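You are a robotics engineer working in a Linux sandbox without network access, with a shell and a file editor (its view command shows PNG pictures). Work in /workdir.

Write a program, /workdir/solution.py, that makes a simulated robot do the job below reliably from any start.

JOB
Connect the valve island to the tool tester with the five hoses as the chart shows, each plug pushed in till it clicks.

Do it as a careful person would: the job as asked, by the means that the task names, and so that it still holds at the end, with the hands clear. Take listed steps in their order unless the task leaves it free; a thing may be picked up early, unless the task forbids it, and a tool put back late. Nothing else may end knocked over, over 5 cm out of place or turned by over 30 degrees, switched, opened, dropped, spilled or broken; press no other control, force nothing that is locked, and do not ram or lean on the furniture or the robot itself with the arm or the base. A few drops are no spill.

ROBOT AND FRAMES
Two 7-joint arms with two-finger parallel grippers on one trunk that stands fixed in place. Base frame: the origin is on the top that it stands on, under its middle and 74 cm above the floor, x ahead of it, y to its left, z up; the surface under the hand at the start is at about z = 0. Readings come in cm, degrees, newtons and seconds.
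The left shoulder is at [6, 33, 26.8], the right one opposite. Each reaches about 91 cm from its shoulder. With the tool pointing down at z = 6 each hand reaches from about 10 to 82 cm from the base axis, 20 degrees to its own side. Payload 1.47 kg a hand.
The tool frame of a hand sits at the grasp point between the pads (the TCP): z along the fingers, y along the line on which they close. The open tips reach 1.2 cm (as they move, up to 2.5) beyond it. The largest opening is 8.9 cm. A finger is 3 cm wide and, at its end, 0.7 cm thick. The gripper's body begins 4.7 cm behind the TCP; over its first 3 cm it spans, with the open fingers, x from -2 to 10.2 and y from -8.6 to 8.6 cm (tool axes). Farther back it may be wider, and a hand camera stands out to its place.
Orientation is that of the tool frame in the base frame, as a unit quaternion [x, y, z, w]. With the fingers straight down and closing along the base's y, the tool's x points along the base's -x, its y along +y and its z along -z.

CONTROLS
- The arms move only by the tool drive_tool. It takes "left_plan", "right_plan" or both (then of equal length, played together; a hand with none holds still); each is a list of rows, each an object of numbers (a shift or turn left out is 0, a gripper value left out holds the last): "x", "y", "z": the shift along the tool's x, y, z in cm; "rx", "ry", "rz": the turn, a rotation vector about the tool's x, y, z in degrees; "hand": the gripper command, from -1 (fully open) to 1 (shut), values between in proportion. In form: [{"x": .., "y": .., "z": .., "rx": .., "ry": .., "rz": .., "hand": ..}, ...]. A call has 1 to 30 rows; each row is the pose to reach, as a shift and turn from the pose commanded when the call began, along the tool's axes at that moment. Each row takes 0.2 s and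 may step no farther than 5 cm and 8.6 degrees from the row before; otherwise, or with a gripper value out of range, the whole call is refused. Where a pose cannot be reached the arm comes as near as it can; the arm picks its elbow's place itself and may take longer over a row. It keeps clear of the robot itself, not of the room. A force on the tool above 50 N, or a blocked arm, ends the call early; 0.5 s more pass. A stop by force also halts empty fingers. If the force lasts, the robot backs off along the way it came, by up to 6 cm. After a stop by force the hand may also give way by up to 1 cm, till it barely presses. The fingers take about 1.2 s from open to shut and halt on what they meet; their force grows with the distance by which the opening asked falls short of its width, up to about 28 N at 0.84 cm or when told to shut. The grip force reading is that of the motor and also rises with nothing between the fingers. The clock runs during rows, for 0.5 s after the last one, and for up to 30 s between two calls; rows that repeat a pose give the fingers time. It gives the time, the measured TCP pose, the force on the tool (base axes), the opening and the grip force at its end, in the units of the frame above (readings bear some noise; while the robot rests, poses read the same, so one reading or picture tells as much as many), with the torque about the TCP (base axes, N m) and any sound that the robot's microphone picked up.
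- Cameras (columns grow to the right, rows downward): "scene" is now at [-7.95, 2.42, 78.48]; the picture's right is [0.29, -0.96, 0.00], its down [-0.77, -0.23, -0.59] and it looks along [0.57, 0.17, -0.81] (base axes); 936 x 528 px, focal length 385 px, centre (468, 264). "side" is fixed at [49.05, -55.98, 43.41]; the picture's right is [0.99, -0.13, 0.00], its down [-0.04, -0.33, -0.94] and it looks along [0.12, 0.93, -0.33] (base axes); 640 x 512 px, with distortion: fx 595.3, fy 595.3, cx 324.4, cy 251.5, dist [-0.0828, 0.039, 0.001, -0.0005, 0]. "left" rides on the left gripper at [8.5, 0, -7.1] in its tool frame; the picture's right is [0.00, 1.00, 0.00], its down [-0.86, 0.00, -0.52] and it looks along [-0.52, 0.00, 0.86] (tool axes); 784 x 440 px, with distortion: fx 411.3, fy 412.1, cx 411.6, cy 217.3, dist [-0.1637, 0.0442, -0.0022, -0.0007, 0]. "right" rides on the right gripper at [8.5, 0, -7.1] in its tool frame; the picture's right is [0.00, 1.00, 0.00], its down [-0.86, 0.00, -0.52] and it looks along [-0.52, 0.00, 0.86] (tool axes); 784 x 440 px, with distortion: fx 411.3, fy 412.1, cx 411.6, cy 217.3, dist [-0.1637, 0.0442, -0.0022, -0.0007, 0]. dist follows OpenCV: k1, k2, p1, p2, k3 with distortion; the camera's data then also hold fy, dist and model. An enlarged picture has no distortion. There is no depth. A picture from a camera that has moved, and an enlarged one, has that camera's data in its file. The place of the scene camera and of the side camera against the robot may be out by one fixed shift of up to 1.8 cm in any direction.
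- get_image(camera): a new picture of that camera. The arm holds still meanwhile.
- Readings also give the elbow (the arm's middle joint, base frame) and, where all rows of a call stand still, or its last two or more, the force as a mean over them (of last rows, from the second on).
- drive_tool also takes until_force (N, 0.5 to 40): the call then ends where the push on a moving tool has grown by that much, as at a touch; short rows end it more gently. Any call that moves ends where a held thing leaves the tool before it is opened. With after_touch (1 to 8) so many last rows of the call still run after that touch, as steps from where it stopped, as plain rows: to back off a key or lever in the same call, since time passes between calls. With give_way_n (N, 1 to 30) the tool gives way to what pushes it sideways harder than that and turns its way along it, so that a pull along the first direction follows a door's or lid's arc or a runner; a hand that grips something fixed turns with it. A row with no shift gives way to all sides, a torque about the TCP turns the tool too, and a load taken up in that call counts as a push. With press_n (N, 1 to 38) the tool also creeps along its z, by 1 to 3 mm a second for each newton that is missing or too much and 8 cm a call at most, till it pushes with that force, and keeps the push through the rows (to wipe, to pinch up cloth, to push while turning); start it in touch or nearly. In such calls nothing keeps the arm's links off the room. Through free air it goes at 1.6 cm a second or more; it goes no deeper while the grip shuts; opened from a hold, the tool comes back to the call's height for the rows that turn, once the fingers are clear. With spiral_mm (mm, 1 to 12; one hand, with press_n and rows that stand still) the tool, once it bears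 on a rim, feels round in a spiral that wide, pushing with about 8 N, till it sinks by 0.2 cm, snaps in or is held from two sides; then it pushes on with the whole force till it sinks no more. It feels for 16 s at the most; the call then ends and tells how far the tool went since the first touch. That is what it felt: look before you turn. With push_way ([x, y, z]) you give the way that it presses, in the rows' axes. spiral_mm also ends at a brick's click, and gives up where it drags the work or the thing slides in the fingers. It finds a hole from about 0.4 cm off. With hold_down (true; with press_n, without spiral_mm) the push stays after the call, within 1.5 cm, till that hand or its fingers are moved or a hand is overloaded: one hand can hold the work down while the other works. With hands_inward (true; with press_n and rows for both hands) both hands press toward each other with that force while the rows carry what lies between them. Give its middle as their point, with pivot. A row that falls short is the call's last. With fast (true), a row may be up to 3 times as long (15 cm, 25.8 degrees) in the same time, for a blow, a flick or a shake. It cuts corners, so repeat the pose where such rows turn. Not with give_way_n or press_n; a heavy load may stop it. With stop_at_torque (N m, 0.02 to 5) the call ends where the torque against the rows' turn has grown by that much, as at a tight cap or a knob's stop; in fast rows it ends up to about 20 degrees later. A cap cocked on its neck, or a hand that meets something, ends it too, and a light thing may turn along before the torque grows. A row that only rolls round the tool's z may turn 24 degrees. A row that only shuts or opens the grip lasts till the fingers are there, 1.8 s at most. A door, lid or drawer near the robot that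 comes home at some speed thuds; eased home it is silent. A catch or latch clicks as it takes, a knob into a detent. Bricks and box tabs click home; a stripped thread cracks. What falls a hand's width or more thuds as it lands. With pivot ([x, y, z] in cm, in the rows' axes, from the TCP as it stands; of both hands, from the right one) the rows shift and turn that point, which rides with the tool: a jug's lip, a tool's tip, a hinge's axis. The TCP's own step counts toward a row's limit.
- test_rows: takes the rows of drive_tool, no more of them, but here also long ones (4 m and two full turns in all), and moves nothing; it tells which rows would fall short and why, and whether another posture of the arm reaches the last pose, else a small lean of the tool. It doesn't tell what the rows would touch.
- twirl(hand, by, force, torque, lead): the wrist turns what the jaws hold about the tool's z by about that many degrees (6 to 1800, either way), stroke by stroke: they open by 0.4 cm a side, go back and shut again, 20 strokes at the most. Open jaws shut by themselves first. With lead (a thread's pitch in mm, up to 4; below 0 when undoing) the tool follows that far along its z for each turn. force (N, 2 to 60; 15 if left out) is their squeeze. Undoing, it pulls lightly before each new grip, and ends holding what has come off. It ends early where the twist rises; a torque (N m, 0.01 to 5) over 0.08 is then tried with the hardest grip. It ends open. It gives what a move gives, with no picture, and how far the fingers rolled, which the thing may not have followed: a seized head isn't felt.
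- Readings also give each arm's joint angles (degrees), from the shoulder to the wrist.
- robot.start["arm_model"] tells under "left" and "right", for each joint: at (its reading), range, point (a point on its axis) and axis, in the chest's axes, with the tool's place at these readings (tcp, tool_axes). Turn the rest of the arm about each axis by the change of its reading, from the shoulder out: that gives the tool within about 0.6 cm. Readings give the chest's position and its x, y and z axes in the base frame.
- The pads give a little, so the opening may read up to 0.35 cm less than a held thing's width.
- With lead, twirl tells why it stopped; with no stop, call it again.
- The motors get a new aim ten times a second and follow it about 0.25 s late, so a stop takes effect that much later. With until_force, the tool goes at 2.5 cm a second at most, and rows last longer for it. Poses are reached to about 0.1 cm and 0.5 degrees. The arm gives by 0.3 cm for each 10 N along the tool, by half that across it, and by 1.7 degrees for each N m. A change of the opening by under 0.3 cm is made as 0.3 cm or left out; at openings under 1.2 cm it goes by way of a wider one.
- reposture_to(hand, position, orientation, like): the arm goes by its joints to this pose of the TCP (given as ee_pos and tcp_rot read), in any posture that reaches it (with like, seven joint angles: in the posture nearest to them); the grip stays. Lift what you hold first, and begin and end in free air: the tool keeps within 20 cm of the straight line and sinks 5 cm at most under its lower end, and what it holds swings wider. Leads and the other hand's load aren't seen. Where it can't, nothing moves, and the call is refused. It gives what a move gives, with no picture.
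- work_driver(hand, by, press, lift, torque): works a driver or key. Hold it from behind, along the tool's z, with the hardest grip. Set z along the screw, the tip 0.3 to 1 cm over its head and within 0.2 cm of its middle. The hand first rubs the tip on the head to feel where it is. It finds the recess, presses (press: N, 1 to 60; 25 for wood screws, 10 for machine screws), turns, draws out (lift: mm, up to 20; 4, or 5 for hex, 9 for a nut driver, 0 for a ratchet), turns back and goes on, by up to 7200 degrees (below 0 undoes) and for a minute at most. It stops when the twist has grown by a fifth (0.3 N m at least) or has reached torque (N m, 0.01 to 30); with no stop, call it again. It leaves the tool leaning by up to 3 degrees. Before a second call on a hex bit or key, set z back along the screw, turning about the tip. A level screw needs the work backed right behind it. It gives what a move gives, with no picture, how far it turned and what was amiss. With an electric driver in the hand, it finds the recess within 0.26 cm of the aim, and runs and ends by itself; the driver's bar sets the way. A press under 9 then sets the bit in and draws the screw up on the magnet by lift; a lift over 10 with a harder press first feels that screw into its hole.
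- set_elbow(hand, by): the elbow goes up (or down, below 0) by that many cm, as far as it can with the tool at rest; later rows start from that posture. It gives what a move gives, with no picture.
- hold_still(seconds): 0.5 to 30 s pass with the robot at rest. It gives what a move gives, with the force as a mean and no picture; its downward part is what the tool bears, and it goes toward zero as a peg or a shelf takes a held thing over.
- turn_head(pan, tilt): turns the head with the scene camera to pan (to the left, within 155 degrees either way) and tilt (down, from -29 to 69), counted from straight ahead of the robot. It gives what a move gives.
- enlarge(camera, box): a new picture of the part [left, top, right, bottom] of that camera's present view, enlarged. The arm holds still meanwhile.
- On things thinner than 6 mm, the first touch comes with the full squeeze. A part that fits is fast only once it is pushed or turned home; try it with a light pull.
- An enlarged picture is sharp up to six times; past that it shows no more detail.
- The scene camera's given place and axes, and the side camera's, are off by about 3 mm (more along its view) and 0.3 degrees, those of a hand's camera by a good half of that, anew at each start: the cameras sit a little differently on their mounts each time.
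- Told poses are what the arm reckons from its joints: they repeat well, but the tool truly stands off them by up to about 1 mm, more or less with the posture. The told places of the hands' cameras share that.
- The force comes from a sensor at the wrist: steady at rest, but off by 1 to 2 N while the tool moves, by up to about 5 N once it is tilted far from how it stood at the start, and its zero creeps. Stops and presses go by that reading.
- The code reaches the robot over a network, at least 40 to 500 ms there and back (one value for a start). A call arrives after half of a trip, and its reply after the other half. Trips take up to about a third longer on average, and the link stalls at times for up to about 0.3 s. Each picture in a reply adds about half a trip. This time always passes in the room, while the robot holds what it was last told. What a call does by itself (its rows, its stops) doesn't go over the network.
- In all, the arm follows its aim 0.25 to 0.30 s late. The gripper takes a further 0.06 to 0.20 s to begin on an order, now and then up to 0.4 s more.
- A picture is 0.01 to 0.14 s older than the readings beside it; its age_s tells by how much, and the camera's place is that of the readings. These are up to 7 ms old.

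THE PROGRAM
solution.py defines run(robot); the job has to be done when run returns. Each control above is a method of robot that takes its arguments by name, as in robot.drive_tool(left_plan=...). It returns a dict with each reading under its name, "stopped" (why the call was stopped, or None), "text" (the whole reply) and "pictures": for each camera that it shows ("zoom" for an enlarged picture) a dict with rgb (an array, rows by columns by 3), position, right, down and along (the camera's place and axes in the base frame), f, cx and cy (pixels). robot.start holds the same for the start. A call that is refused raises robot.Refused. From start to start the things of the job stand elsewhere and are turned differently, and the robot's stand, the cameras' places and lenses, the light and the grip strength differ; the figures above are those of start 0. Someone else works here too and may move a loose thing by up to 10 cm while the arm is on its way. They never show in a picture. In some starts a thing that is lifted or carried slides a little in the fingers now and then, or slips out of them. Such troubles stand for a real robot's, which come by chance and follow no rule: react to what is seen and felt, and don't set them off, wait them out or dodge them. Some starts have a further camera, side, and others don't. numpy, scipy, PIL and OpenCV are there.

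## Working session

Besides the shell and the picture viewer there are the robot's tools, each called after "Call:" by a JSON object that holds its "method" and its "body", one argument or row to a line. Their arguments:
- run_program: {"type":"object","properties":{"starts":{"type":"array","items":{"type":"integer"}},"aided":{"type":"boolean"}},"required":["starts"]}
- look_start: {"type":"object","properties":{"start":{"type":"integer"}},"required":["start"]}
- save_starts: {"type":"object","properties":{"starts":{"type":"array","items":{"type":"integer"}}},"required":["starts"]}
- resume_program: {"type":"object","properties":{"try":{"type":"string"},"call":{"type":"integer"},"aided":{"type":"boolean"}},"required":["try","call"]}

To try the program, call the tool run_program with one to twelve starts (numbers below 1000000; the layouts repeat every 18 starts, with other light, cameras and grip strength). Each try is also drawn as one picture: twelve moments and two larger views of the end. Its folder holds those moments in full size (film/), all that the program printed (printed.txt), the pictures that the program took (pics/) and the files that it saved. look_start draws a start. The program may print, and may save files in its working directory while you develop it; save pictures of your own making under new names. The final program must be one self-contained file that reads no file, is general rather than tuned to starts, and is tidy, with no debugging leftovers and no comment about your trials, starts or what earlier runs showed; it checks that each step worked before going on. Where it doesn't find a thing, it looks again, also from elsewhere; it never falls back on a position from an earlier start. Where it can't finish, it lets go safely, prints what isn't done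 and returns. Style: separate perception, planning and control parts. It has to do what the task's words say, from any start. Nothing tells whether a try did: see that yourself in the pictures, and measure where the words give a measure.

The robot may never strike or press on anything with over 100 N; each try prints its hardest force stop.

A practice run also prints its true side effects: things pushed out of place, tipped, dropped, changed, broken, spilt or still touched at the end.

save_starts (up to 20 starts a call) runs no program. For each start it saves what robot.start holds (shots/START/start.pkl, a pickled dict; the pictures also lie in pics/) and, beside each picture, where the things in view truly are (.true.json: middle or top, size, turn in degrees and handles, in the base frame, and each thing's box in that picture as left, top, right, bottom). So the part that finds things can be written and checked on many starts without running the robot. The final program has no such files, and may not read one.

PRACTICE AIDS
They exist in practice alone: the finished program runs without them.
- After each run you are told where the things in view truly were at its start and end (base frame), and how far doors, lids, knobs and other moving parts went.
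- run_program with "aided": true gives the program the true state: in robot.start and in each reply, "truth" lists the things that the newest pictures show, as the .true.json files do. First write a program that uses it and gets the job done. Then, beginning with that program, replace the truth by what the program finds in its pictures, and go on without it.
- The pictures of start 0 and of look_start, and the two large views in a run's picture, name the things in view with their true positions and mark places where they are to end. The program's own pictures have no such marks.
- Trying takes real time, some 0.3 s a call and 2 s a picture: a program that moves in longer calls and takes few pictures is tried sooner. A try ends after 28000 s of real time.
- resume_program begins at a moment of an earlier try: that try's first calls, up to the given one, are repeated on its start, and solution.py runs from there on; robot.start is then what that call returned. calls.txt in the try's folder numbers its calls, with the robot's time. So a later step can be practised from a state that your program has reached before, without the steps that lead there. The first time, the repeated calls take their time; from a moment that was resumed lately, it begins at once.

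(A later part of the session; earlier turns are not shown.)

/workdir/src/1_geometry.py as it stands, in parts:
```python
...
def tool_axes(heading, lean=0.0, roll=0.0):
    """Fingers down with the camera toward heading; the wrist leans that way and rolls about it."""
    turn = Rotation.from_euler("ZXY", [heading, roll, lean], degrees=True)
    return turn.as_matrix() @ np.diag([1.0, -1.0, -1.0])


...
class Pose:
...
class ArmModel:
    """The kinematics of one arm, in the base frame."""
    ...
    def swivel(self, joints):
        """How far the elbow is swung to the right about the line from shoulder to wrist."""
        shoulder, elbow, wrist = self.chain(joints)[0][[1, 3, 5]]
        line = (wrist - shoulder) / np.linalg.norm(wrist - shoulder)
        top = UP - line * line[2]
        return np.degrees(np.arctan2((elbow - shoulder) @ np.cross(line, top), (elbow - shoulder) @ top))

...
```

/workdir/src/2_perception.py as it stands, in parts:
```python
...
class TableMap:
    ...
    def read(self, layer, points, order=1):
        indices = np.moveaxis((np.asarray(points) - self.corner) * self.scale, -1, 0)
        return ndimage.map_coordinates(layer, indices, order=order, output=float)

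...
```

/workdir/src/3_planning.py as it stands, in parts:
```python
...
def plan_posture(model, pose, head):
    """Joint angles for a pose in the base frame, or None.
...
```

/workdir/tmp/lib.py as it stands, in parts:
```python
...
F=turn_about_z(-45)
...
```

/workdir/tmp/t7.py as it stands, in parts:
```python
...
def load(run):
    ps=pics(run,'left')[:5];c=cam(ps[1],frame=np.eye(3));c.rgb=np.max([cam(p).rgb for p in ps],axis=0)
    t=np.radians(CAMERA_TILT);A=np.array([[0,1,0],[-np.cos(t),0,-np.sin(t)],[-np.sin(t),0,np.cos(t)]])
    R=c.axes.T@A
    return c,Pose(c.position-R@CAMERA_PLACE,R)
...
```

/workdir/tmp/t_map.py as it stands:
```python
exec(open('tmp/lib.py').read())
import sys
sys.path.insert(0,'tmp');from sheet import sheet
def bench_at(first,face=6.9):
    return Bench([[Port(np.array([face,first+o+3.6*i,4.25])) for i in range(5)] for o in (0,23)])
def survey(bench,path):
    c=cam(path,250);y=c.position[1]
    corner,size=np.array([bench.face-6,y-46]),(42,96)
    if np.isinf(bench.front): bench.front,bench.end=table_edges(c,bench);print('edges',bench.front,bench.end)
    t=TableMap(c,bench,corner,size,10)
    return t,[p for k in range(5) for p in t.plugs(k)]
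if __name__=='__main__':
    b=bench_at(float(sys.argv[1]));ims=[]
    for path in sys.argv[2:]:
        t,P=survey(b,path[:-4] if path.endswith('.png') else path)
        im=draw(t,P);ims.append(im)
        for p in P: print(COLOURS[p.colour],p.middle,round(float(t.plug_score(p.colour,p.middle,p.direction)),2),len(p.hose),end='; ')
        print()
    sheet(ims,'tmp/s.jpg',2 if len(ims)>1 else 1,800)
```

View /workdir/tmp/s17.jpg

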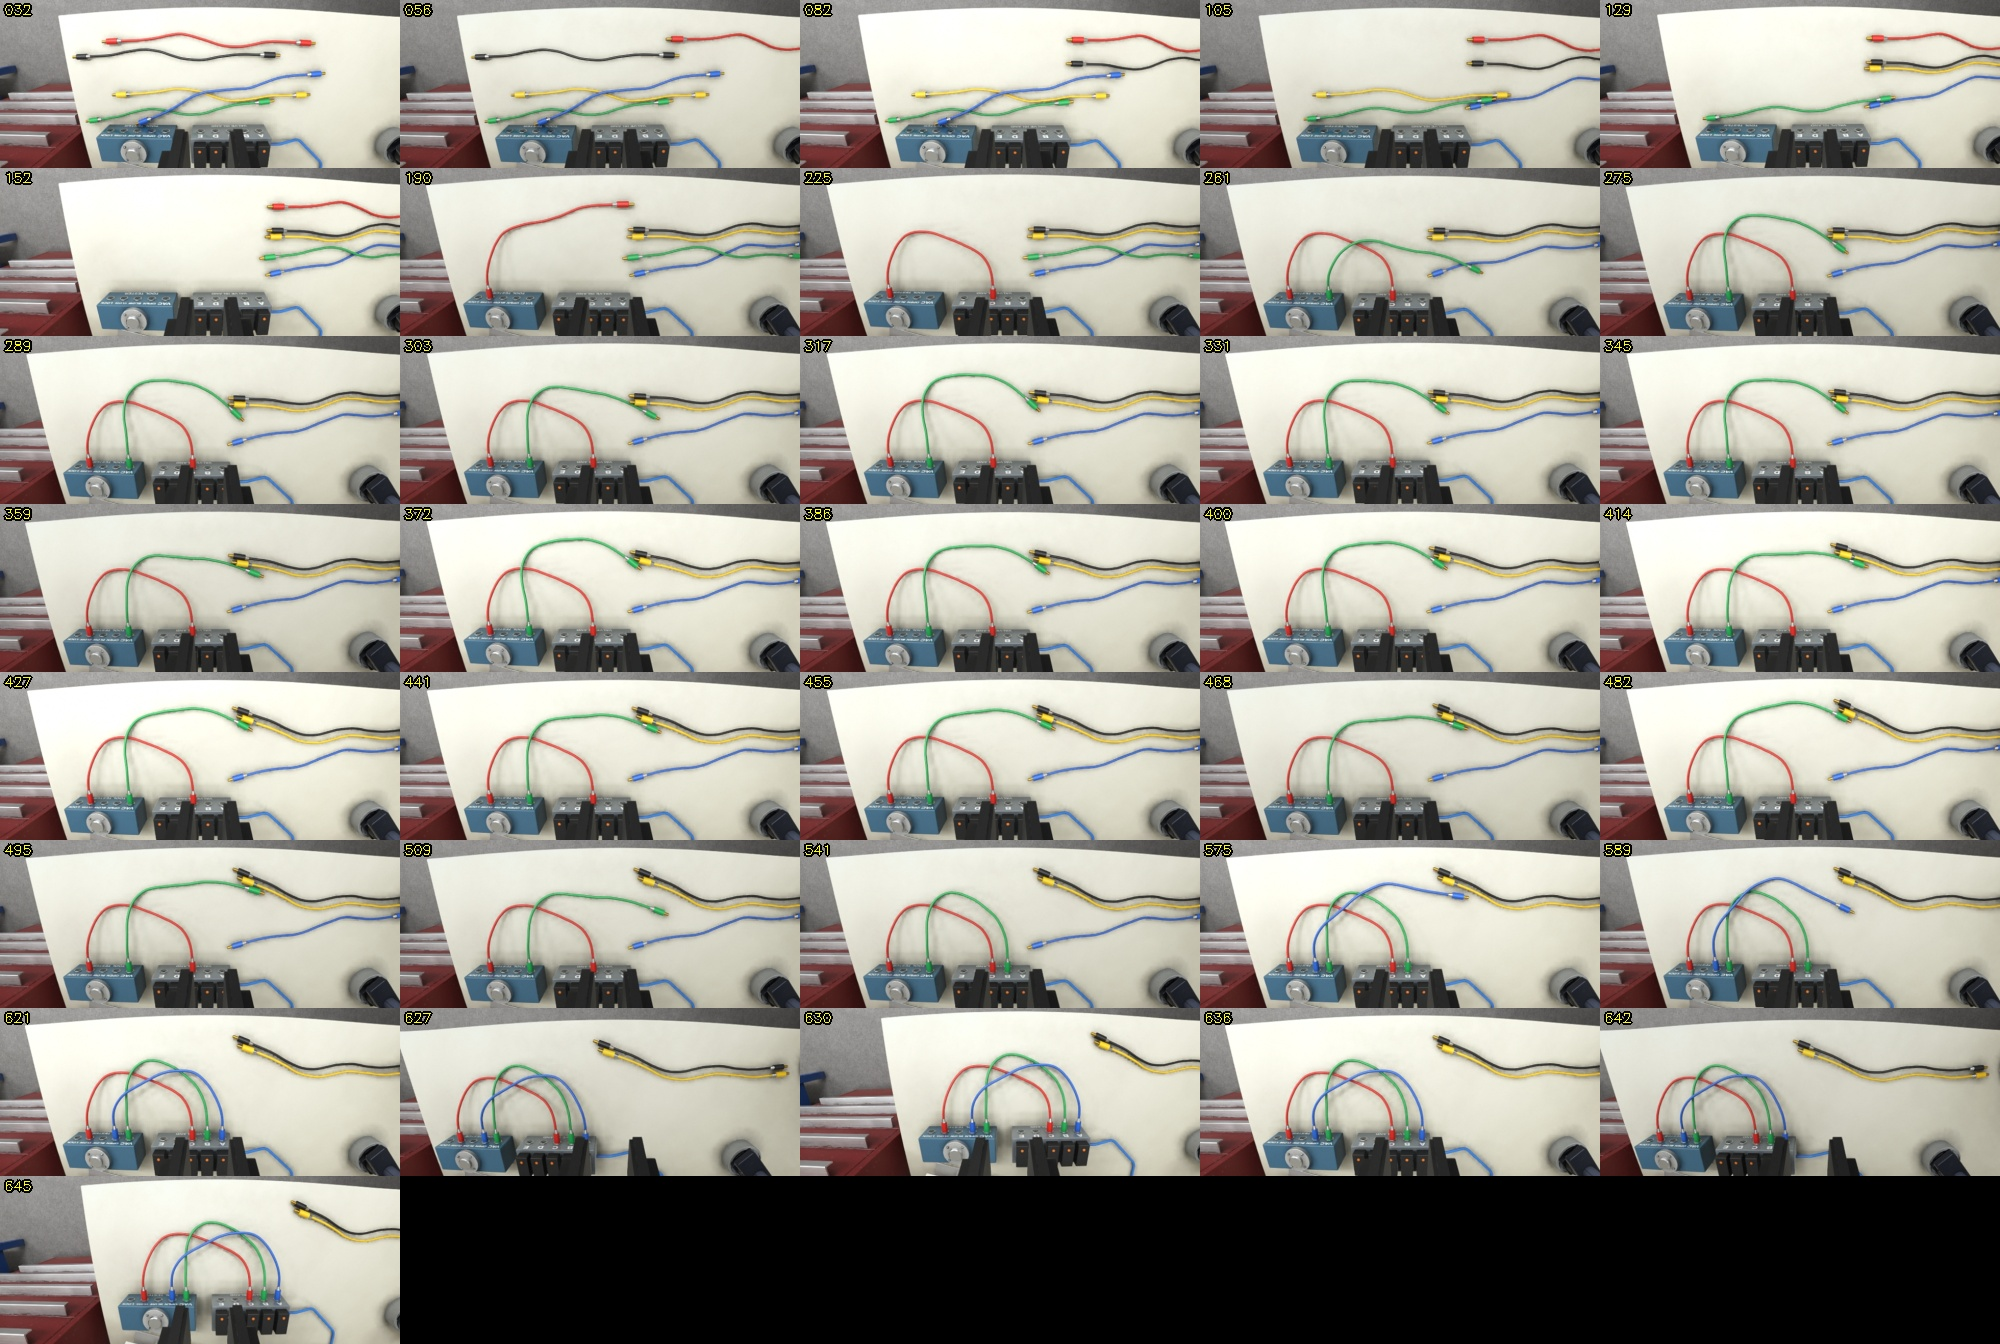

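```bash
cd /workdir && sed -n '/^class Plug/,$p' src/2_perception.py | head -260; grep -n "class Bench" -A48 src/*.py | cut -d- -f3- ; cat tmp/lib.py; head -20 tmp/t10.py
```

```text
class Plug:
    colour: int
    middle: np.ndarray          # of its body
    direction: np.ndarray       # toward its tip
    hose: np.ndarray = field(default=None, repr=False)      # points along its hose
    covered: float = 0.0        # how much of that hose lies under other hoses

    @property
    def tip(self):
        return self.middle + self.direction * (BODY_LENGTH / 2 + NIPPLE_LENGTH)

    @property
    def is_far_end(self):
        """Whether it points along the bench, away from the robot."""
        return self.direction[1] > -0.2


def patch_points(along, across):
    """Points of a rectangle in a plug's or a finger's own axes."""
    return np.array([(a, b) for a in np.linspace(*along) for b in across])


def placed(points, middle, direction):
    """Such points on the table, for one or for many places and directions."""
    middle, direction = np.asarray(middle)[..., None, :], np.asarray(direction)[..., None, :]
    return middle + points[:, :1] * direction + points[:, 1:] * (direction[..., ::-1] * (-1, 1))


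class TableMap:
    """The table as seen from straight above, with each spot's colour."""

    TRACE_STEP = 0.4
    BODY = patch_points((-1.3, 1.3, 9), (-0.58, -0.3, 0.3, 0.58))
    NIPPLE = patch_points((1.95, 2.5, 3), (-0.15, 0.15))
    TAIL = patch_points((-4.4, -2.9, 4), (-0.12, 0.12))
    FERRULE = patch_points((-2.05, -1.85, 2), (-0.1, 0.1))
    AROUND = np.vstack([patch_points((-1.1, 1.1, 4), (-0.92, 0.92)),
                        patch_points((1.7, 2.0, 2), (-0.58, 0.58)),
                        patch_points((-2.0, -1.7, 2), (-0.62, 0.62))])

    def __init__(self, camera, bench, corner, size, scale):
        self.corner, self.scale, self.eye = np.asarray(corner, float), scale, camera.position
        xs, ys = (np.arange(int(length * scale)) / scale for length in size)
        points = grid([*self.corner, BODY_WIDTH / 2], [1, 0, 0], xs, [0, 1, 0], ys)
        colours, seen = camera.sample(points)
        self.seen = seen & bench.shows(points, camera.position)
        self.white = white_of(colours[self.seen]) if self.seen.any() else np.full(3, 255.0)
        relative = cv2.GaussianBlur(colours / self.white, (0, 0), 0.7)
        darkest = np.where(self.seen, relative.min(axis=-1), 0).astype(np.float32)
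        level = cv2.blur(cv2.morphologyEx(darkest, cv2.MORPH_CLOSE, disc(3.5 * scale)), (5, 5))
        classes = np.where(self.seen, classify(relative, np.maximum(level, 0.3)), PLAIN)
        # Thin dark lines are shadows, and thin pale lines in black are highlights.
        black = closed(opened(classes == BLACK, 0.3 * scale), 0.7 * scale)
        self.classes = np.where(np.isin(classes, (BLACK, PLAIN)), np.where(black, BLACK, PLAIN), classes)
        self.bulky = opened(self.classes != PLAIN, 1.05 * scale)
        self.layers = [ndimage.gaussian_filter((self.classes == colour).astype(np.float32), 0.09 * scale)
                       for colour in range(len(COLOURS))]
        self.things = sum(self.layers)

    def read(self, layer, points, order=1):
        indices = np.moveaxis((np.asarray(points) - self.corner) * self.scale, -1, 0)
        return ndimage.map_coordinates(layer, indices, order=order, output=float)

    def sees(self, points):
        return self.read(self.seen, points, order=0) > 0

    def others(self, colour, points):
        """How far each point is taken up by something of another colour."""
        return self.read(self.things, points) - self.read(self.layers[colour], points)

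    def plug_score(self, colour, middles, directions):
        def share(layer, points):
            return self.read(layer, placed(points, middles, directions)).mean(axis=-1)

        own = self.layers[colour]
        body = 0.7 * share(own, self.BODY) + 0.3 * share(self.things, self.BODY)
        return (body - 0.7 * share(own, self.AROUND) + 0.25 * share(self.layers[BRASS], self.NIPPLE)
                + 0.15 * share(own, self.TAIL) - 0.15 * share(own, self.FERRULE))

    def fit_plug(self, colour, middle):
        """The best fit of a plug near a place: its score and the plug."""
        heading, score = 0.0, 0.0
        for reach, turn, turns in ((0.6, 180.0, 31), (0.24, 12.0, 9), (0.08, 4.0, 9)):
            steps = np.linspace(-reach, reach, 7)
            dx, dy, dh = (part.ravel() for part in np.meshgrid(steps, steps, np.linspace(-turn, turn, turns)))
            middles = middle + np.column_stack([dx, dy])
            scores = self.plug_score(colour, middles, direction_of(heading + dh).T)
            best = scores.argmax()
            middle, heading, score = middles[best], heading + dh[best], scores[best]
        return score, Plug(colour, middle, direction_of(heading))

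    def seated_plug(self, colour, port):
        """The plug in a port, at the place on the map where it shows."""
        middle = port.place + (BODY_LENGTH / 2, 0, 0)
        sight = (middle - self.eye) / (middle - self.eye)[2]
        return Plug(colour, (middle + sight * (BODY_WIDTH / 2 - middle[2]))[:2], np.array([-1.0, 0.0]))

    def plugs(self, colour, seated=()):
        """The loose plugs of one colour that lie in view, each with its hose traced."""
        bulk = ndimage.gaussian_filter(self.layers[colour], 0.5 * self.scale)
        peaks = np.argwhere((bulk == ndimage.maximum_filter(bulk, int(1.5 * self.scale))) & (bulk > 0.52))
        peaks = sorted(peaks, key=lambda peak: -bulk[tuple(peak)])[:8]
        fits = [self.fit_plug(colour, self.corner + peak / self.scale) for peak in peaks]
        found = []
        for score, plug in sorted(fits, key=lambda fit: -fit[0]):
            taken = [point for other in found for point in (other.middle, *other.hose[:-15])]
            apart = (all(np.linalg.norm(plug.middle - point) > 1.3 for point in taken)
                     and all(np.linalg.norm(plug.middle - other.middle) > 3.5 for other in seated))
            if score > 0.75 and apart and len(found) + len(seated) < 2:
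                self.trace(plug)
                found.append(plug)
        return found

    def trace(self, plug):
        """Follow a plug's hose as far as it is in view, also under other hoses."""
        own = self.layers[plug.colour]
        point, heading = plug.middle - 2.4 * plug.direction, heading_of(-plug.direction)
        turns, ahead = np.arange(-16.0, 16.1, 2.0), np.array([0.4, 0.9, 1.4, 2.0])
        path, last_seen = [point], 0
        while len(path) * self.TRACE_STEP < HOSE_LENGTH - 5 and (len(path) - last_seen) * self.TRACE_STEP < 8:
            directions = direction_of(heading + turns).T
            points = placed(np.array([(a, b) for a in ahead for b in (-0.2, 0, 0.2)]), point, directions)
            scores = (self.read(own, points) + 0.2 * self.read(self.things, points)).mean(axis=-1)
            best = np.argmax(scores - 0.004 * np.abs(turns))
            point, heading = point + self.TRACE_STEP * directions[best], heading + turns[best]
            path.append(point)
            if self.read(own, [point])[0] > 0.5:
                last_seen = len(path)
        plug.hose = np.array(path[:max(last_seen, 1)])
        plug.covered = self.TRACE_STEP * float((self.others(plug.colour, plug.hose) > 0.5).sum())

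    def hose_at(self, colour, spot):
        """The middle and the direction of a hose near a spot, or None."""
        points = self.corner + np.argwhere(self.classes == colour) / self.scale
        for _ in range(2):
            near = points[np.linalg.norm(points - spot, axis=1) < 1.9]
            if not 1.0 < len(near) / self.scale ** 2 < 3.4:
                return None
            spot = near.mean(axis=0)
        direction = np.linalg.eigh(np.cov(near.T))[1][:, 1]
        slant = (spot - self.eye[:2]) / self.eye[2]
        return spot + slant * (BODY_WIDTH - HOSE_WIDTH) / 2, direction


def table_edge(camera, origin, outward, along):
    """How far outward from an origin the table ends: where the colour of a strip changes for good."""
    distances = np.arange(0.0, 40.0, 0.2)
    colours, seen = camera.sample(grid(origin, outward, distances, along, np.arange(0.0, 20.0, 0.5)))
    count = np.argmin(np.r_[seen.all(axis=1), False])
    if count < 20:
        return np.inf
    profile = ndimage.median_filter(np.log(np.median(colours[:count], axis=1) + 10), (3, 1), mode="nearest")
    profile = ndimage.grey_closing(np.pad(profile, ((0, 25), (0, 0)), "edge"), (25, 1))
    change = np.linalg.norm(profile[6:] - profile[:-6], axis=1)
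    sharp = np.flatnonzero(change > max(0.15, 0.4 * change.max()))
    return distances[sharp[0] + 5] if len(sharp) else np.inf


def table_edges(camera, bench):
    """The x of the table's front edge and the y of its end beyond the boxes."""
    x, y = bench.face + 4, bench.last - 6
    return (x + table_edge(camera, [x, bench.first - 15, 0], [1, 0, 0], [0, 1, 0]),
            y + table_edge(camera, [x, y, 0], [0, 1, 0], [1, 0, 0]))


def slid_tip(tip, slide):
    """The likeliest place of a held plug's tip that the camera has seen slide along the tool's x."""
    sight = tip - CAMERA_PLACE
    return tip + slide * np.array([0.4, 0.0, -0.6 * sight[2] / sight[0]])


def held_tip(camera, hand, depth):
    """Where along the tool's x the held plug's nipple ends, if its axis lies at that depth."""
    along = np.arange(-5.5, -1.0, 0.02)
    points = hand.apply(grid([0, 0, depth], [1, 0, 0], along, [0, 1, 0], np.arange(-0.6, 0.61, 0.04)))
    colours = cv2.GaussianBlur(camera.sample(points)[0], (0, 0), 1.2)
    red, green, blue = np.moveaxis(colours + 4.0, -1, 0)
    brass = (blue < 0.58 * green) & (green < 1.05 * red) & (green > 0.5 * red)
    filled = np.maximum.accumulate(brass, axis=1) & np.maximum.accumulate(brass[:, ::-1], axis=1)[:, ::-1]
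    stretches, _ = ndimage.label(ndimage.median_filter(filled.sum(axis=1) * 0.04, 7) > 0.35)
    starts = [rows.start for rows, in ndimage.find_objects(stretches) if rows.stop - rows.start > 10]
    return along[starts[-1]] if starts and starts[-1] > 0 else None


src/2_perception.py:258:class Bench:
    """What stands fixed: the two boxes with their ports, and the table."""

    def __init__(self, rows):
        self.rows = rows
        self.ports = [port for row in rows for port in row]
        self.face = max(port.place[0] for port in self.ports)
        self.first, self.last = self.ports[0].place[1], self.ports[-1].place[1]
        self.blocks = []
        for row in rows:
            (x, left, z), right = row[0].place, row[-1].place[1]
            self.blocks.append(np.array([[x - 10, left - 2.4, -5], [x + 0.1, right + 2.4, z + 4.0]]))
            self.blocks.append(np.array([[x - 10, left - 1.6, -5], [x - 0.5, right + 1.6, z + 7.3]]))
        self.front = self.end = np.inf      # the table's edges in x and in y

    def inside_table(self, points):
        """How far points lie within the table's edges."""
        return ((self.front, self.end) - np.asarray(points)[..., :2]).min(axis=-1)

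    def shows(self, points, eye):
        """Which points are on the table, and not behind a box as seen from an eye."""
        shown = (self.inside_table(points) > -0.5) & (points[..., 0] > self.face - 6)
        for block in self.blocks:
            entry, leave = (block[:, None, None] - eye) / (points - eye + 1e-9)
            entry, leave = np.minimum(entry, leave).max(axis=-1), np.maximum(entry, leave).min(axis=-1)
            shown &= entry > np.minimum(leave, 1.0)
        return shown

    def clearance(self, points):
        """The least distance from some points to the boxes."""
        return min(np.linalg.norm(np.maximum(np.maximum(low - points, points - high), 0), axis=-1).min()
                   for low, high in self.blocks)


@dataclass(eq=False)
class Plug:
    colour: int
    middle: np.ndarray          # of its body
    direction: np.ndarray       # toward its tip
    hose: np.ndarray = field(default=None, repr=False)      # points along its hose
    covered: float = 0.0        # how much of that hose lies under other hoses

    @property
    def tip(self):
        return self.middle + self.direction * (BODY_LENGTH / 2 + NIPPLE_LENGTH)

    @property
    def is_far_end(self):
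        """Whether it points along the bench, away from the robot."""
from copy import copy
import json,cv2,numpy as np,glob,time,pickle
exec(open('/workdir/src/1_geometry.py').read()+open('/workdir/src/2_perception.py').read())
np.set_printoptions(precision=2,suppress=True,linewidth=200)
F=turn_about_z(-45)
def cam(path,rows=None,frame=F):
    c=json.load(open(path+'.json'));c['rgb']=cv2.imread(path+'.png')[:,:,::-1].copy()
    c=Camera(c,frame)
    if rows:c.free_rows=rows
    return c
def pics(run,kind=''): return [p[:-4] for p in sorted(glob.glob(f'/workdir/runs/{run}/pics/*{kind}.png'))]
PAL=np.array([[0,0,255],[0,220,255],[0,180,0],[255,60,0],[0,0,0],[255,255,255]],np.uint8)
def draw(m,plugs):
    im=PAL[m.classes].copy();im[~m.seen]=(200,200,200)
    def px(p): return tuple(int(round(v)) for v in ((p-m.corner)*m.scale)[::-1])
    for p in plugs:
        cv2.polylines(im,[np.array([px(q) for q in p.hose])],False,(255,0,255),1)
        cv2.arrowedLine(im,px(p.middle),px(p.tip+p.direction),(255,0,255),2)
    return im
exec(open('/workdir/tmp/lib.py').read())
import sys
sys.path.insert(0,'/workdir/tmp');from sheet import sheet
def bench(first=43.3):
    rows=[[Port(np.array([6.8,y0+3.6*i,4.25])) for i in range(5)] for y0 in (first,first+23)]
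    b=Bench(rows);b.front=35.1;b.end=first+48.5;return b
if __name__=='__main__':
  ims=[]
  for run,n in (('016_start26',159),('016_start26',262),('016_start26',272),('016_start26',282),('016_start9',446)):
    c=cam(f'/workdir/runs/{run}/pics/{n:03d}_left',290)
    m=TableMap(c,bench(),(0.8,0),(42,96),10)
    pl=m.plugs(BLACK)
    print(run,n,m.white,[p.middle for p in pl])
    xs,ys=np.arange(420)/10,np.arange(960)/10
    col=c.sample(grid([0.8,0,0.72],[1,0,0],xs,[0,1,0],ys))[0].astype(np.uint8)[:,:,::-1]
    ims+=[col[120:350,200:900].copy(),draw(m,pl)[120:350,200:900].copy()]
  sheet(ims,'/workdir/tmp/s.jpg',2,900)
```

```bash
cd /workdir && cat tmp/t9.py | head -20; cat tmp/t2.py | head -30; ls shots | tr '\n' ' '; cat src/1_geometry.py | sed -n 1,120p
```

```text
exec(open('/workdir/tmp/t10.py').read().split("if __name__")[0]); exec(open('/workdir/src/3_planning.py').read())
st=pickle.load(open('shots/2/start.pkl','rb'));m=ArmModel(st['arm_model']['left'],np.array(st['chest position']))
head=np.array(st['pictures']['scene']['position'])
pp=lambda p: plan_posture(m,Pose(F@p.position,F@p.axes),head)
for first,lane,spot,reach in ((38.3,10.4,(11,31),11),(38.3,10.4,(11,38),18),(43.3,10.4,(11,38),13),(43.3,10.4,(11,50),24),(43.3,14.7,(11,38),13),(43.3,10.4,(13,18),11),(43.3,27.6,(12,40),13)):
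    g=Grasp(Plug(0,np.array(spot),np.array([0,-1.])), np.array(spot,float), np.array([0,-1.]), reach, 1.7, 90)
    last=(g.pose.backed(5).position,pp(g.pose.backed(5)));print(first,lane,spot)
    for p in waypoints(g.pose.backed(5),staging_path(bench(first),g,lane,np.array([27.6,-19])),7,25):
        q=pp(p);p=p.position
        if q is None: print(p,None);continue
        P=np.array([m.chain(last[1]*(1-u)+q*u)[2].position@F-(last[0]*(1-u)+p*u) for u in np.linspace(0,1,11)])
        print('  ',p,q.round(0),'sw %.0f'%m.swivel(q),P.min(0),P.max(0));last=(p,q)
for spot in ((13,13),(17,11),(11,20),(11,26),(10,35),(13,8),(32,78),(12,80),(20,85),(33,60)):
    print(spot,[None if q is None else q[:4].round(0).tolist() for q in (pp(Pose(np.array([*spot,z]),tool_axes(90))) for z in (2.5,12.5))])
__name__='x'
exec(open('/workdir/tmp/t_map.py').read())
exec(open('/workdir/src/3_planning.py').read())
def board(s):
    d=json.load(open(f'shots/{s}/pics/000_scene.true.json'))
    t=[t for t in d['things'] if 'chart' in t['name']][0]
    c=np.array(t['centre'])@F;u=np.r_[direction_of(t['yaw']+45),0];n=np.array([u[1],-u[0],0])
    return np.array([c+a*u+b*(np.array([0,0,16.8])-6.5*n) for a in np.linspace(-21,21,43) for b in np.linspace(-1,1,30)]),c,t['yaw']
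def clear(s,pose,B):
    st=pickle.load(open(f'shots/{s}/start.pkl','rb'));m=ArmModel(st['arm_model']['left'],np.array(st['chest position']))
    q=plan_posture(m,Pose(F@pose.position,F@pose.axes),np.array(st['pictures']['scene']['position']))
    if q is None: return None
    p=m.chain(q)[0][[1,3,5]]@F
    L=np.vstack([np.linspace(p[0],p[1],15)[3:],np.linspace(p[1],p[2],15)])
    return round(float(np.linalg.norm(L[:,None]-B,axis=-1).min()),1)
if __name__=='x':
  for s,first in ((8,38.3),(2,38.3),(11,38.3),(10,38.3),(4,43.3),(1,43.3),(3,48.3)):
    B,c,yaw=board(s);last=first+37.4
    print(s,c,yaw,'shoulder',round(float(np.linalg.norm(B-[-19.1,27.6,26.8],axis=1).min()),1),
      'insert last',clear(s,Pose(np.array([9.4,last,6.2]),tool_axes(0,8)),B),
      'carry',clear(s,Pose(np.array([18,last-7,10]),tool_axes(-85,8)),B),
      'survey',clear(s,Pose.viewing((30,first+12,50),21),B),
      'search',clear(s,Pose.viewing((22,72,24),42),B),clear(s,Pose.viewing((29,72,19),62),B),
      'chart',clear(s,Pose.viewing((21,first+8.7,36),70,-10),B),
      'far',[clear(s,Pose(np.array([10,last+dy,z]),tool_axes(-90,8)),B) for dy in (5,9) for z in (2.7,12.7)],
      'inner',clear(s,Pose(np.array([10,first-4.5,2.7]),tool_axes(-90,8)),B),clear(s,Pose(np.array([10,first-42,2.7]),tool_axes(90,0)),B),clear(s,Pose(np.array([14,first-42,2.7]),tool_axes(90,0)),B))
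0 1 10 11 12 13 14 15 16 17 2 3 4 5 6 7 8 9 """Connect the valve island to the tool tester with five hoses, as the chart shows.

The left arm does the work and its hand camera does the looking. It finds the ports and reads
their labels and the chart, draws the hoses aside into lanes, so that no finished loop comes to
lie on a loose hose, and then pushes each hose's plugs into their ports till they click.

Lengths are in cm, angles in degrees and forces in newtons. Places are given in the bench frame:
the base frame turned about z, so that x points out of the ports and y along their row.
"""
from collections import Counter
from contextlib import suppress
from copy import copy
from dataclasses import dataclass, field, replace
from itertools import chain

import cv2
import numpy as np
from scipy import ndimage
from scipy.optimize import linear_sum_assignment
from scipy.spatial.transform import Rotation

# The parts.
HOSE_COUNT = 5
HOSE_LENGTH = 47.0          # between the middles of its plugs
HOSE_WIDTH = 0.6
NIPPLE_LENGTH = 1.3
BODY_LENGTH = 2.7
BODY_WIDTH = 1.44
RING_RADII = (0.73, 1.0)    # the steel ring round a port
RING_HEIGHT = 0.3
HOLE_RADIUS = 0.37

# The hand.
FULL_OPENING = 8.9
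FINGER_END = 2.5            # how far nearly shut fingers reach beyond the TCP
FINGER_HALF_WIDTH = 1.5
FINGER_THICKNESS = 0.7
CAMERA_PLACE = np.array([8.5, 0.0, -7.1])
CAMERA_TILT = 31.1

UP = np.array([0.0, 0.0, 1.0])


# ----------------------------------------------------------------------------------------------
# Geometry
# ----------------------------------------------------------------------------------------------

def turn_about_z(angle):
    return Rotation.from_euler("z", angle, degrees=True).as_matrix()


def direction_of(heading):
    return np.array([np.cos(np.radians(heading)), np.sin(np.radians(heading))])


def heading_of(direction):
    return float(np.degrees(np.arctan2(direction[1], direction[0])))


def wrapped(angle):
    return (angle + 180.0) % 360.0 - 180.0


def tool_axes(heading, lean=0.0, roll=0.0):
    """Fingers down with the camera toward heading; the wrist leans that way and rolls about it."""
    turn = Rotation.from_euler("ZXY", [heading, roll, lean], degrees=True)
    return turn.as_matrix() @ np.diag([1.0, -1.0, -1.0])


@dataclass
class Pose:
    position: np.ndarray
    axes: np.ndarray

    @classmethod
    def placing(cls, tool_point, place, axes):
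        """The pose with these axes that brings a point of the tool to a place."""
        return cls(np.asarray(place, float) - axes @ tool_point, axes)

    @classmethod
    def viewing(cls, place, tilt, heading=0.0):
        """The pose that has the hand camera at a place, looking tilt off the vertical."""
        return cls.placing(CAMERA_PLACE, place, tool_axes(heading, tilt - CAMERA_TILT))

    def shifted(self, shift):
        return Pose(self.position + shift, self.axes)

    def backed(self, distance):
        """The pose drawn back along the fingers."""
        return self.shifted(-distance * self.axes[:, 2])

    def apply(self, tool_points):
        return self.position + np.asarray(tool_points) @ self.axes.T


def waypoints(start, poses, step, turn_step):
    """Poses at most a step and a turn apart, on straight lines from a start through some poses."""
    path = []
    for last, pose in zip([start, *poses], poses):
        shift = pose.position - last.position
        turn = Rotation.from_matrix(pose.axes @ last.axes.T).as_rotvec()
        count = int(np.ceil(max(np.linalg.norm(shift) / step, np.degrees(np.linalg.norm(turn)) / turn_step, 1)))
        path += [Pose(last.position + shift * part, Rotation.from_rotvec(turn * part).as_matrix() @ last.axes)
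                 for part in np.arange(1, count + 1) / count]
    return path


class Camera:
    """A picture with the place and the lens that it was taken with."""

    def __init__(self, picture, frame, shift=0.0):
        self.rgb = np.asarray(picture["rgb"], np.float32)
        self.position = np.asarray(picture["position"], float) @ frame + shift
        self.axes = np.array([picture["right"], picture["down"], picture["along"]], float) @ frame
        self.focal = np.array([picture["f"], picture.get("fy", picture["f"])], float)
        self.centre = np.array([picture["cx"], picture["cy"]], float)
        self.lens = np.asarray(picture.get("dist", np.zeros(5)), float)
        self.free_rows = self.rgb.shape[0]

    def project(self, points):
```

```bash
cd /workdir && cat > tmp/t12.py <<'E'
exec(open('/workdir/tmp/t10.py').read().split("if __name__")[0]); exec(open('/workdir/src/3_planning.py').read())
for s in (2,15):
  st=pickle.load(open(f'shots/{s}/start.pkl','rb'));m=ArmModel(st['arm_model']['left'],np.array(st['chest position']))
  head=np.array(st['pictures']['scene']['position']);print(head@F)
  pp=lambda p: plan_posture(m,Pose(F@p.position,F@p.axes),head)
  for z in (2.7,):
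    print('z',z,'x', list(range(8,24,2)))
    for y in range(-4,24,3):
        print(y,['  -' if q is None else '%3.0f'%m.swivel(q) for q in (pp(Pose(np.array([x,y,z]),tool_axes(90))) for x in range(8,24,2))])
E
python3 tmp/t12.py
cat > tmp/t13.py <<'E'
import re,glob,numpy as np
for f in sorted(glob.glob('runs/01[4-9]_start*/log.txt')):
    L=open(f).read().split('\n');i=0;out=[]
    for i,l in enumerate(L):
        m=re.match(r'   port ([5-9]) \[(.*)\]',l)
        if not m: continue
        py=float(m[2].split()[1]);t=re.match(r'## take (\w+) \[(.*?)\]',L[i+1]);col=t[1];x=float(t[2].split()[0])
        for k in range(i+2,len(L)):
            if L[k].startswith('## take') or 'SETB' in L[k]: break
            if L[k].startswith('   plugs '+col):
                p=eval(L[k].split(col)[1].replace('np.float64',''))
                out.append((round(x,1),col,(round(p[0][0][0],1),round(p[0][0][1]-py,1),p[0][1]) if len(p)==1 else len(p)));break
    for o in out: print(*o)
E
python3 tmp/t13.py | sort -n | awk '{printf "%s | ", $0; if(NR%4==0)print ""}'
```

```text
[-7.59 -3.98 78.27]
z 2.7 x [8, 10, 12, 14, 16, 18, 20, 22]
-4 ['  -', '  -', '  -', '  -', '  -', '  -', ' -8', ' -8']
-1 ['  -', '  -', '  -', '  -', '  -', '  -', '  0', '  0']
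2 ['  -', '  -', '  -', '  -', '  0', '  0', '  0', '  0']
5 ['  -', '  -', '  -', '  0', '  0', '  8', '  8', '  8']
8 ['  -', '  0', '  0', '  8', '  8', '  8', '  8', '  8']
11 ['  0', '  8', '  8', ' 16', ' 16', ' 16', ' 16', ' 16']
14 ['  0', '  0', ' 24', ' 16', ' 16', ' 16', ' 16', ' 16']
17 ['  0', '  0', ' 24', ' 24', ' 24', ' 24', ' 24', ' 24']
20 ['  0', ' 40', ' 32', ' 32', ' 24', ' 24', ' 24', ' 24']
23 [' 48', ' 40', ' 32', ' 32', ' 32', ' 24', ' 24', ' 24']
[-6.92 -4.18 78.44]
z 2.7 x [8, 10, 12, 14, 16, 18, 20, 22]
-4 ['  -', '  -', '  -', '  -', '  -', '  -', ' -8', ' -8']
-1 ['  -', '  -', '  -', '  -', '  -', '  -', '  0', '  0']
2 ['  -', '  -', '  -', '  -', '  -', '  0', '  0', '  0']
5 ['  -', '  -', '  -', '  0', '  0', '  0', '  8', '  8']
8 ['  -', '  0', '  0', '  8', '  8', '  8', '  8', '  8']
11 ['  0', '  8', '  8', ' 16', ' 16', ' 16', ' 16', ' 16']
14 ['  0', '  0', ' 24', ' 16', ' 16', ' 16', ' 16', ' 16']
17 ['  0', '  0', ' 24', ' 24', ' 24', ' 24', ' 24', ' 24']
20 ['  0', ' 40', ' 32', ' 32', ' 24', ' 24', ' 24', ' 24']
23 [' 48', ' 40', ' 32', ' 32', ' 32', ' 24', ' 24', ' 24']
8.7 red (8.2, -43.4, 122) | 9.8 yellow (9.4, -43.4, 106) | 10.3 yellow (10.2, -41.0, 97) | 10.8 blue (10.7, -30.0, 90) | 
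10.9 blue (10.7, -30.0, 90) | 11.1 blue (11.0, -33.1, 90) | 11.3 red (11.1, -41.4, 106) | 11.6 blue (11.1, -30.2, 97) | 
11.6 green (11.4, -26.7, 93) | 11.7 green (11.2, -27.1, 101) | 11.8 green (11.6, -27.4, 106) | 11.8 green (11.7, -27.4, 93) | 
11.9 green (11.7, -26.6, 94) | 12.1 yellow (11.8, -55.9, 87) | 12.2 green (12.2, -26.9, 96) | 12.4 green (12.2, -26.9, 90) | 
12.5 green (12.7, -26.6, 86) | 12.6 yellow (12.6, -41.2, 96) | 12.7 blue (12.4, -30.3, 106) | 12.9 blue (12.8, -30.1, 95) | 
12.9 green (12.6, -27.0, 96) | 13.1 blue (12.8, -30.1, 95) | 13.3 red (13.3, -41.3, 98) | 13.4 yellow (13.1, -39.2, 100) | 
13.7 blue (13.5, -30.6, 107) | 14.4 green (14.5, -26.5, 89) | 14.8 green (14.3, -26.8, 99) | 15.3 green (15.1, -23.5, 97) | 
15.6 yellow (15.6, -38.6, 94) | 15.8 green (15.7, -26.6, 92) | 16.0 blue (15.9, -26.6, 86) | 16.5 blue (16.4, -26.5, 85) | 
16.5 green (16.3, -25.4, 97) | 16.5 yellow (16.4, -8.6, 101) | 16.5 yellow (16.6, -42.3, 91) | 16.8 yellow (16.5, -41.2, 93) | 
16.9 green (16.7, -27.0, 94) | 17.0 green (16.6, -26.6, 92) | 17.1 green (17.3, -26.5, 85) | 17.1 green (17.4, -26.5, 81) | 
17.2 yellow (16.9, -41.0, 95) | 17.3 yellow (17.1, -45.5, 103) | 17.5 yellow (17.2, -40.8, 93) | 17.8 green (17.8, -26.7, 83) | 
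18.1 black (18.3, -33.9, 87) | 18.1 yellow (18.0, -40.4, 101) | 18.3 yellow (18.4, -41.1, 92) | 18.5 green (18.8, -26.2, 75) | 
18.6 green (18.9, -25.3, 77) | 18.8 yellow (18.7, -42.5, 90) | 19.0 green (18.7, -23.8, 93) | 19.0 yellow (18.9, -44.5, 101) | 
19.2 blue (19.2, -30.1, 82) | 20.1 blue (20.0, -30.2, 92) | 20.1 green (20.1, -26.8, 82) | 20.2 blue (20.2, -31.4, 90) | 
20.3 black (20.2, -34.0, 85) | 20.5 blue (20.2, -30.5, 92) | 20.5 yellow (20.5, -41.2, 85) | 21.0 blue (21.2, -30.1, 85) | 
21.0 green (21.1, -24.1, 78) | 21.3 blue (21.1, -30.0, 91) | 21.3 yellow (20.9, -47.1, 97) | 21.6 black (21.4, -15.2, 88) | 
21.7 black (21.5, -14.8, 87) | 21.7 blue (21.4, -36.6, 94) | 21.8 black (21.6, -14.6, 87) | 22.5 blue (22.4, -28.1, 79) | 
22.5 blue (22.5, -30.8, 92) | 22.5 blue (22.8, -30.2, 88) | 22.5 yellow 0 | 22.6 black (22.4, -34.1, 92) | 
22.6 blue (22.4, -30.2, 87) | 22.9 blue (23.0, -30.4, 92) | 23.0 yellow (22.8, -38.4, 87) | 23.1 black (23.4, 5.8, 80) | 
23.3 yellow (23.2, -38.3, 87) | 23.4 blue (23.2, -30.4, 95) | 23.5 black (23.3, -31.0, 87) | 23.7 yellow (23.9, -38.7, 85) | 
24.2 blue (24.2, -30.6, 93) | 24.6 black 0 | 24.7 black 0 | 25.0 yellow (24.9, -41.0, 84) | 
25.5 black (25.1, -38.1, 92) | 25.6 black (25.7, -34.2, 88) | 26.4 black (26.3, -29.2, 82) | 26.6 red (26.7, -38.1, 92) | 
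26.8 black (26.6, -33.8, 92) | 26.8 black (26.9, -27.8, 75) | 26.8 red (26.5, -37.8, 98) | 27.0 black (27.4, -27.8, 75) | 
27.1 black (27.1, -28.2, 74) | 27.1 black (27.6, -28.0, 72) | 27.1 blue (27.3, -24.6, 73) | 27.2 black (27.5, -28.2, 72) | 
27.2 black (27.6, -28.3, 72) | 27.4 black (27.5, -28.0, 72) | 27.4 black (27.8, -27.3, 71) | 27.4 red (27.6, -37.6, 88) | 
27.5 black (27.4, -28.1, 75) | 27.5 red (27.5, -37.4, 89) | 27.6 black (27.5, -27.7, 75) | 27.6 black (27.9, -34.0, 88) | 
28.1 black (28.2, -27.7, 75) | 28.2 red (28.1, -37.3, 87) | 28.3 black (28.4, -34.2, 88) | 28.3 black (28.7, -28.2, 73) | 
28.3 red (28.0, -37.4, 88) | 28.3 red (28.1, -37.7, 87) | 28.4 red (28.3, -37.5, 87) | 28.4 red (28.4, -37.5, 86) | 
28.4 red (28.5, -37.4, 87) | 28.6 red (28.4, -37.4, 92) | 28.6 red (28.7, -37.6, 86) | 28.8 red (28.5, -37.4, 87) | 
29.1 red (29.2, -37.7, 86) | 29.2 red (29.1, -37.5, 85) | 29.3 red (29.3, -38.5, 69) | 29.5 blue (29.9, -24.4, 81) | 
29.8 blue (29.9, -29.0, 73) | 30.0 red (29.9, -37.5, 91) | 30.2 red (30.2, -37.7, 90) | 30.2 red (30.2, -44.6, 79) | 
30.2 red (30.2, -44.7, 79) | 30.2 red (30.2, -44.7, 79) | 30.5 red (30.1, -37.5, 90) | 31.7 yellow (31.7, -55.7, 76) | 
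```

```bash
cd /workdir && cat > tmp/t13.py <<'E'
import re,glob,numpy as np,sys
for f in sorted(glob.glob(f'runs/{sys.argv[1]}_start*/log.txt')):
    L=open(f).read().split('\n');i=0;out=[]
    for i,l in enumerate(L):
        m=re.match(r'   port ([5-9]) \[(.*)\]',l)
        if not m: continue
        py=float(m[2].split()[1]);t=re.match(r'## take (\w+) \[(.*?)\]',L[i+1]);col=t[1];x=float(t[2].split()[0]);done=False
        for k in range(i+2,len(L)):
            if L[k].startswith('## take') or 'SETB' in L[k]: break
            if L[k].startswith('   aim'): done=True
            if done and L[k].startswith('   plugs '+col):
                p=eval(L[k].split(col)[1].replace('np.float64',''))
                out.append((round(x),col[:3],'%d,%d,%d'%(round(p[0][0][0]),round(p[0][0][1]-py),p[0][1]) if len(p)==1 else len(p)));break
    for o in out: print(*o)
E
python3 tmp/t13.py '01[4-9]' | sort -n | awk '{printf "%s | ", $0; if(NR%8==0)print ""}'
```

```text
9 red 25,-34,-96 | 10 yel 15,-37,-107 | 10 yel 25,-35,-102 | 11 blu 23,-34,-102 | 11 red 19,-34,-116 | 12 blu 16,-37,-118 | 12 gre 10,-36,-122 | 12 gre 15,-36,-115 | 
12 gre 21,-36,-103 | 12 gre 22,-37,-98 | 12 gre 22,-37,-99 | 12 gre 23,-34,-103 | 12 gre 25,-34,-98 | 12 gre 25,-34,-99 | 12 yel 20,-38,-101 | 13 blu 17,-35,-115 | 
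13 blu 25,-34,-100 | 13 blu 25,-35,-97 | 13 gre 24,-34,-102 | 13 red 26,-34,-98 | 13 yel 18,-34,-117 | 13 yel 22,-35,-103 | 14 blu 26,-34,-98 | 14 gre 24,-35,-99 | 
15 gre 15,-36,-108 | 15 gre 17,-37,-109 | 16 blu 22,-37,-102 | 16 gre 24,-34,-101 | 16 yel 23,-38,-82 | 16 yel 24,-34,-104 | 16 yel 28,-34,-93 | 17 blu 24,-35,-100 | 
17 gre 14,-36,-115 | 17 gre 23,-34,-100 | 17 gre 24,-34,-101 | 17 gre 25,-34,-97 | 17 gre 25,-34,-99 | 17 yel 17,-36,-119 | 17 yel 23,-34,-103 | 17 yel 29,-33,-88 | 
18 bla 24,-35,-98 | 18 gre 15,-36,-114 | 18 gre 24,-35,-100 | 18 yel 17,-36,-115 | 18 yel 24,-34,-102 | 18 yel 24,-35,-100 | 19 blu 30,-33,-88 | 19 gre 17,-36,-107 | 
19 gre 19,-35,-109 | 19 yel 23,-35,-99 | 19 yel 27,-34,-93 | 20 bla 25,-34,-97 | 20 blu 26,-34,-98 | 20 blu 26,-34,-98 | 20 gre 25,-34,-99 | 21 blu 27,-34,-94 | 
21 blu 27,-34,-95 | 21 blu 27,-34,-96 | 21 gre 23,-35,-103 | 21 yel 24,-35,-97 | 21 yel 27,-34,-93 | 22 bla 28,-36,-79 | 22 bla 28,-36,-79 | 22 bla 28,-36,-80 | 
22 blu 25,-34,-99 | 22 blu 27,-34,-94 | 22 blu 28,-34,-89 | 23 bla 21,-28,81 | 23 bla 26,-37,-82 | 23 bla 28,-34,-92 | 23 blu 27,-34,-90 | 23 blu 27,-34,-91 | 
23 blu 28,-34,-89 | 23 blu 28,-34,-91 | 23 yel 28,-33,-93 | 23 yel 29,-33,-88 | 24 blu 28,-34,-91 | 24 yel 27,-33,-94 | 25 yel 28,-34,-94 | 26 bla 26,-34,-97 | 
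26 bla 28,-34,-88 | 26 bla 28,-34,-90 | 27 bla 0 | 27 bla 28,-34,-90 | 27 bla 28,-34,-90 | 27 bla 28,-34,-91 | 27 bla 28,-34,-91 | 27 bla 29,-33,-87 | 
27 bla 29,-33,-90 | 27 bla 29,-34,-89 | 27 bla 29,-34,-90 | 27 blu 28,-34,-90 | 27 red 27,-37,-82 | 27 red 29,-33,-89 | 27 red 29,-35,-82 | 28 bla 0 | 
28 bla 28,-33,-88 | 28 bla 29,-34,-87 | 28 bla 29,-34,-88 | 28 bla 29,-34,-88 | 28 bla 29,-34,-88 | 28 red 27,-36,-80 | 28 red 27,-36,-80 | 28 red 27,-37,-79 | 
28 red 27,-37,-79 | 28 red 27,-37,-80 | 28 red 27,-37,-81 | 28 red 27,-37,-82 | 29 red 25,-37,-87 | 29 red 27,-35,-92 | 29 red 27,-37,-82 | 29 red 27,-37,-82 | 
29 red 28,-37,-76 | 29 red 29,-34,-88 | 30 blu 28,-34,-93 | 30 blu 29,-34,-89 | 30 red 27,-34,-92 | 30 red 28,-34,-91 | 30 red 28,-37,-76 | 30 red 30,-34,-86 | 
32 yel 25,-35,-100 | 
```

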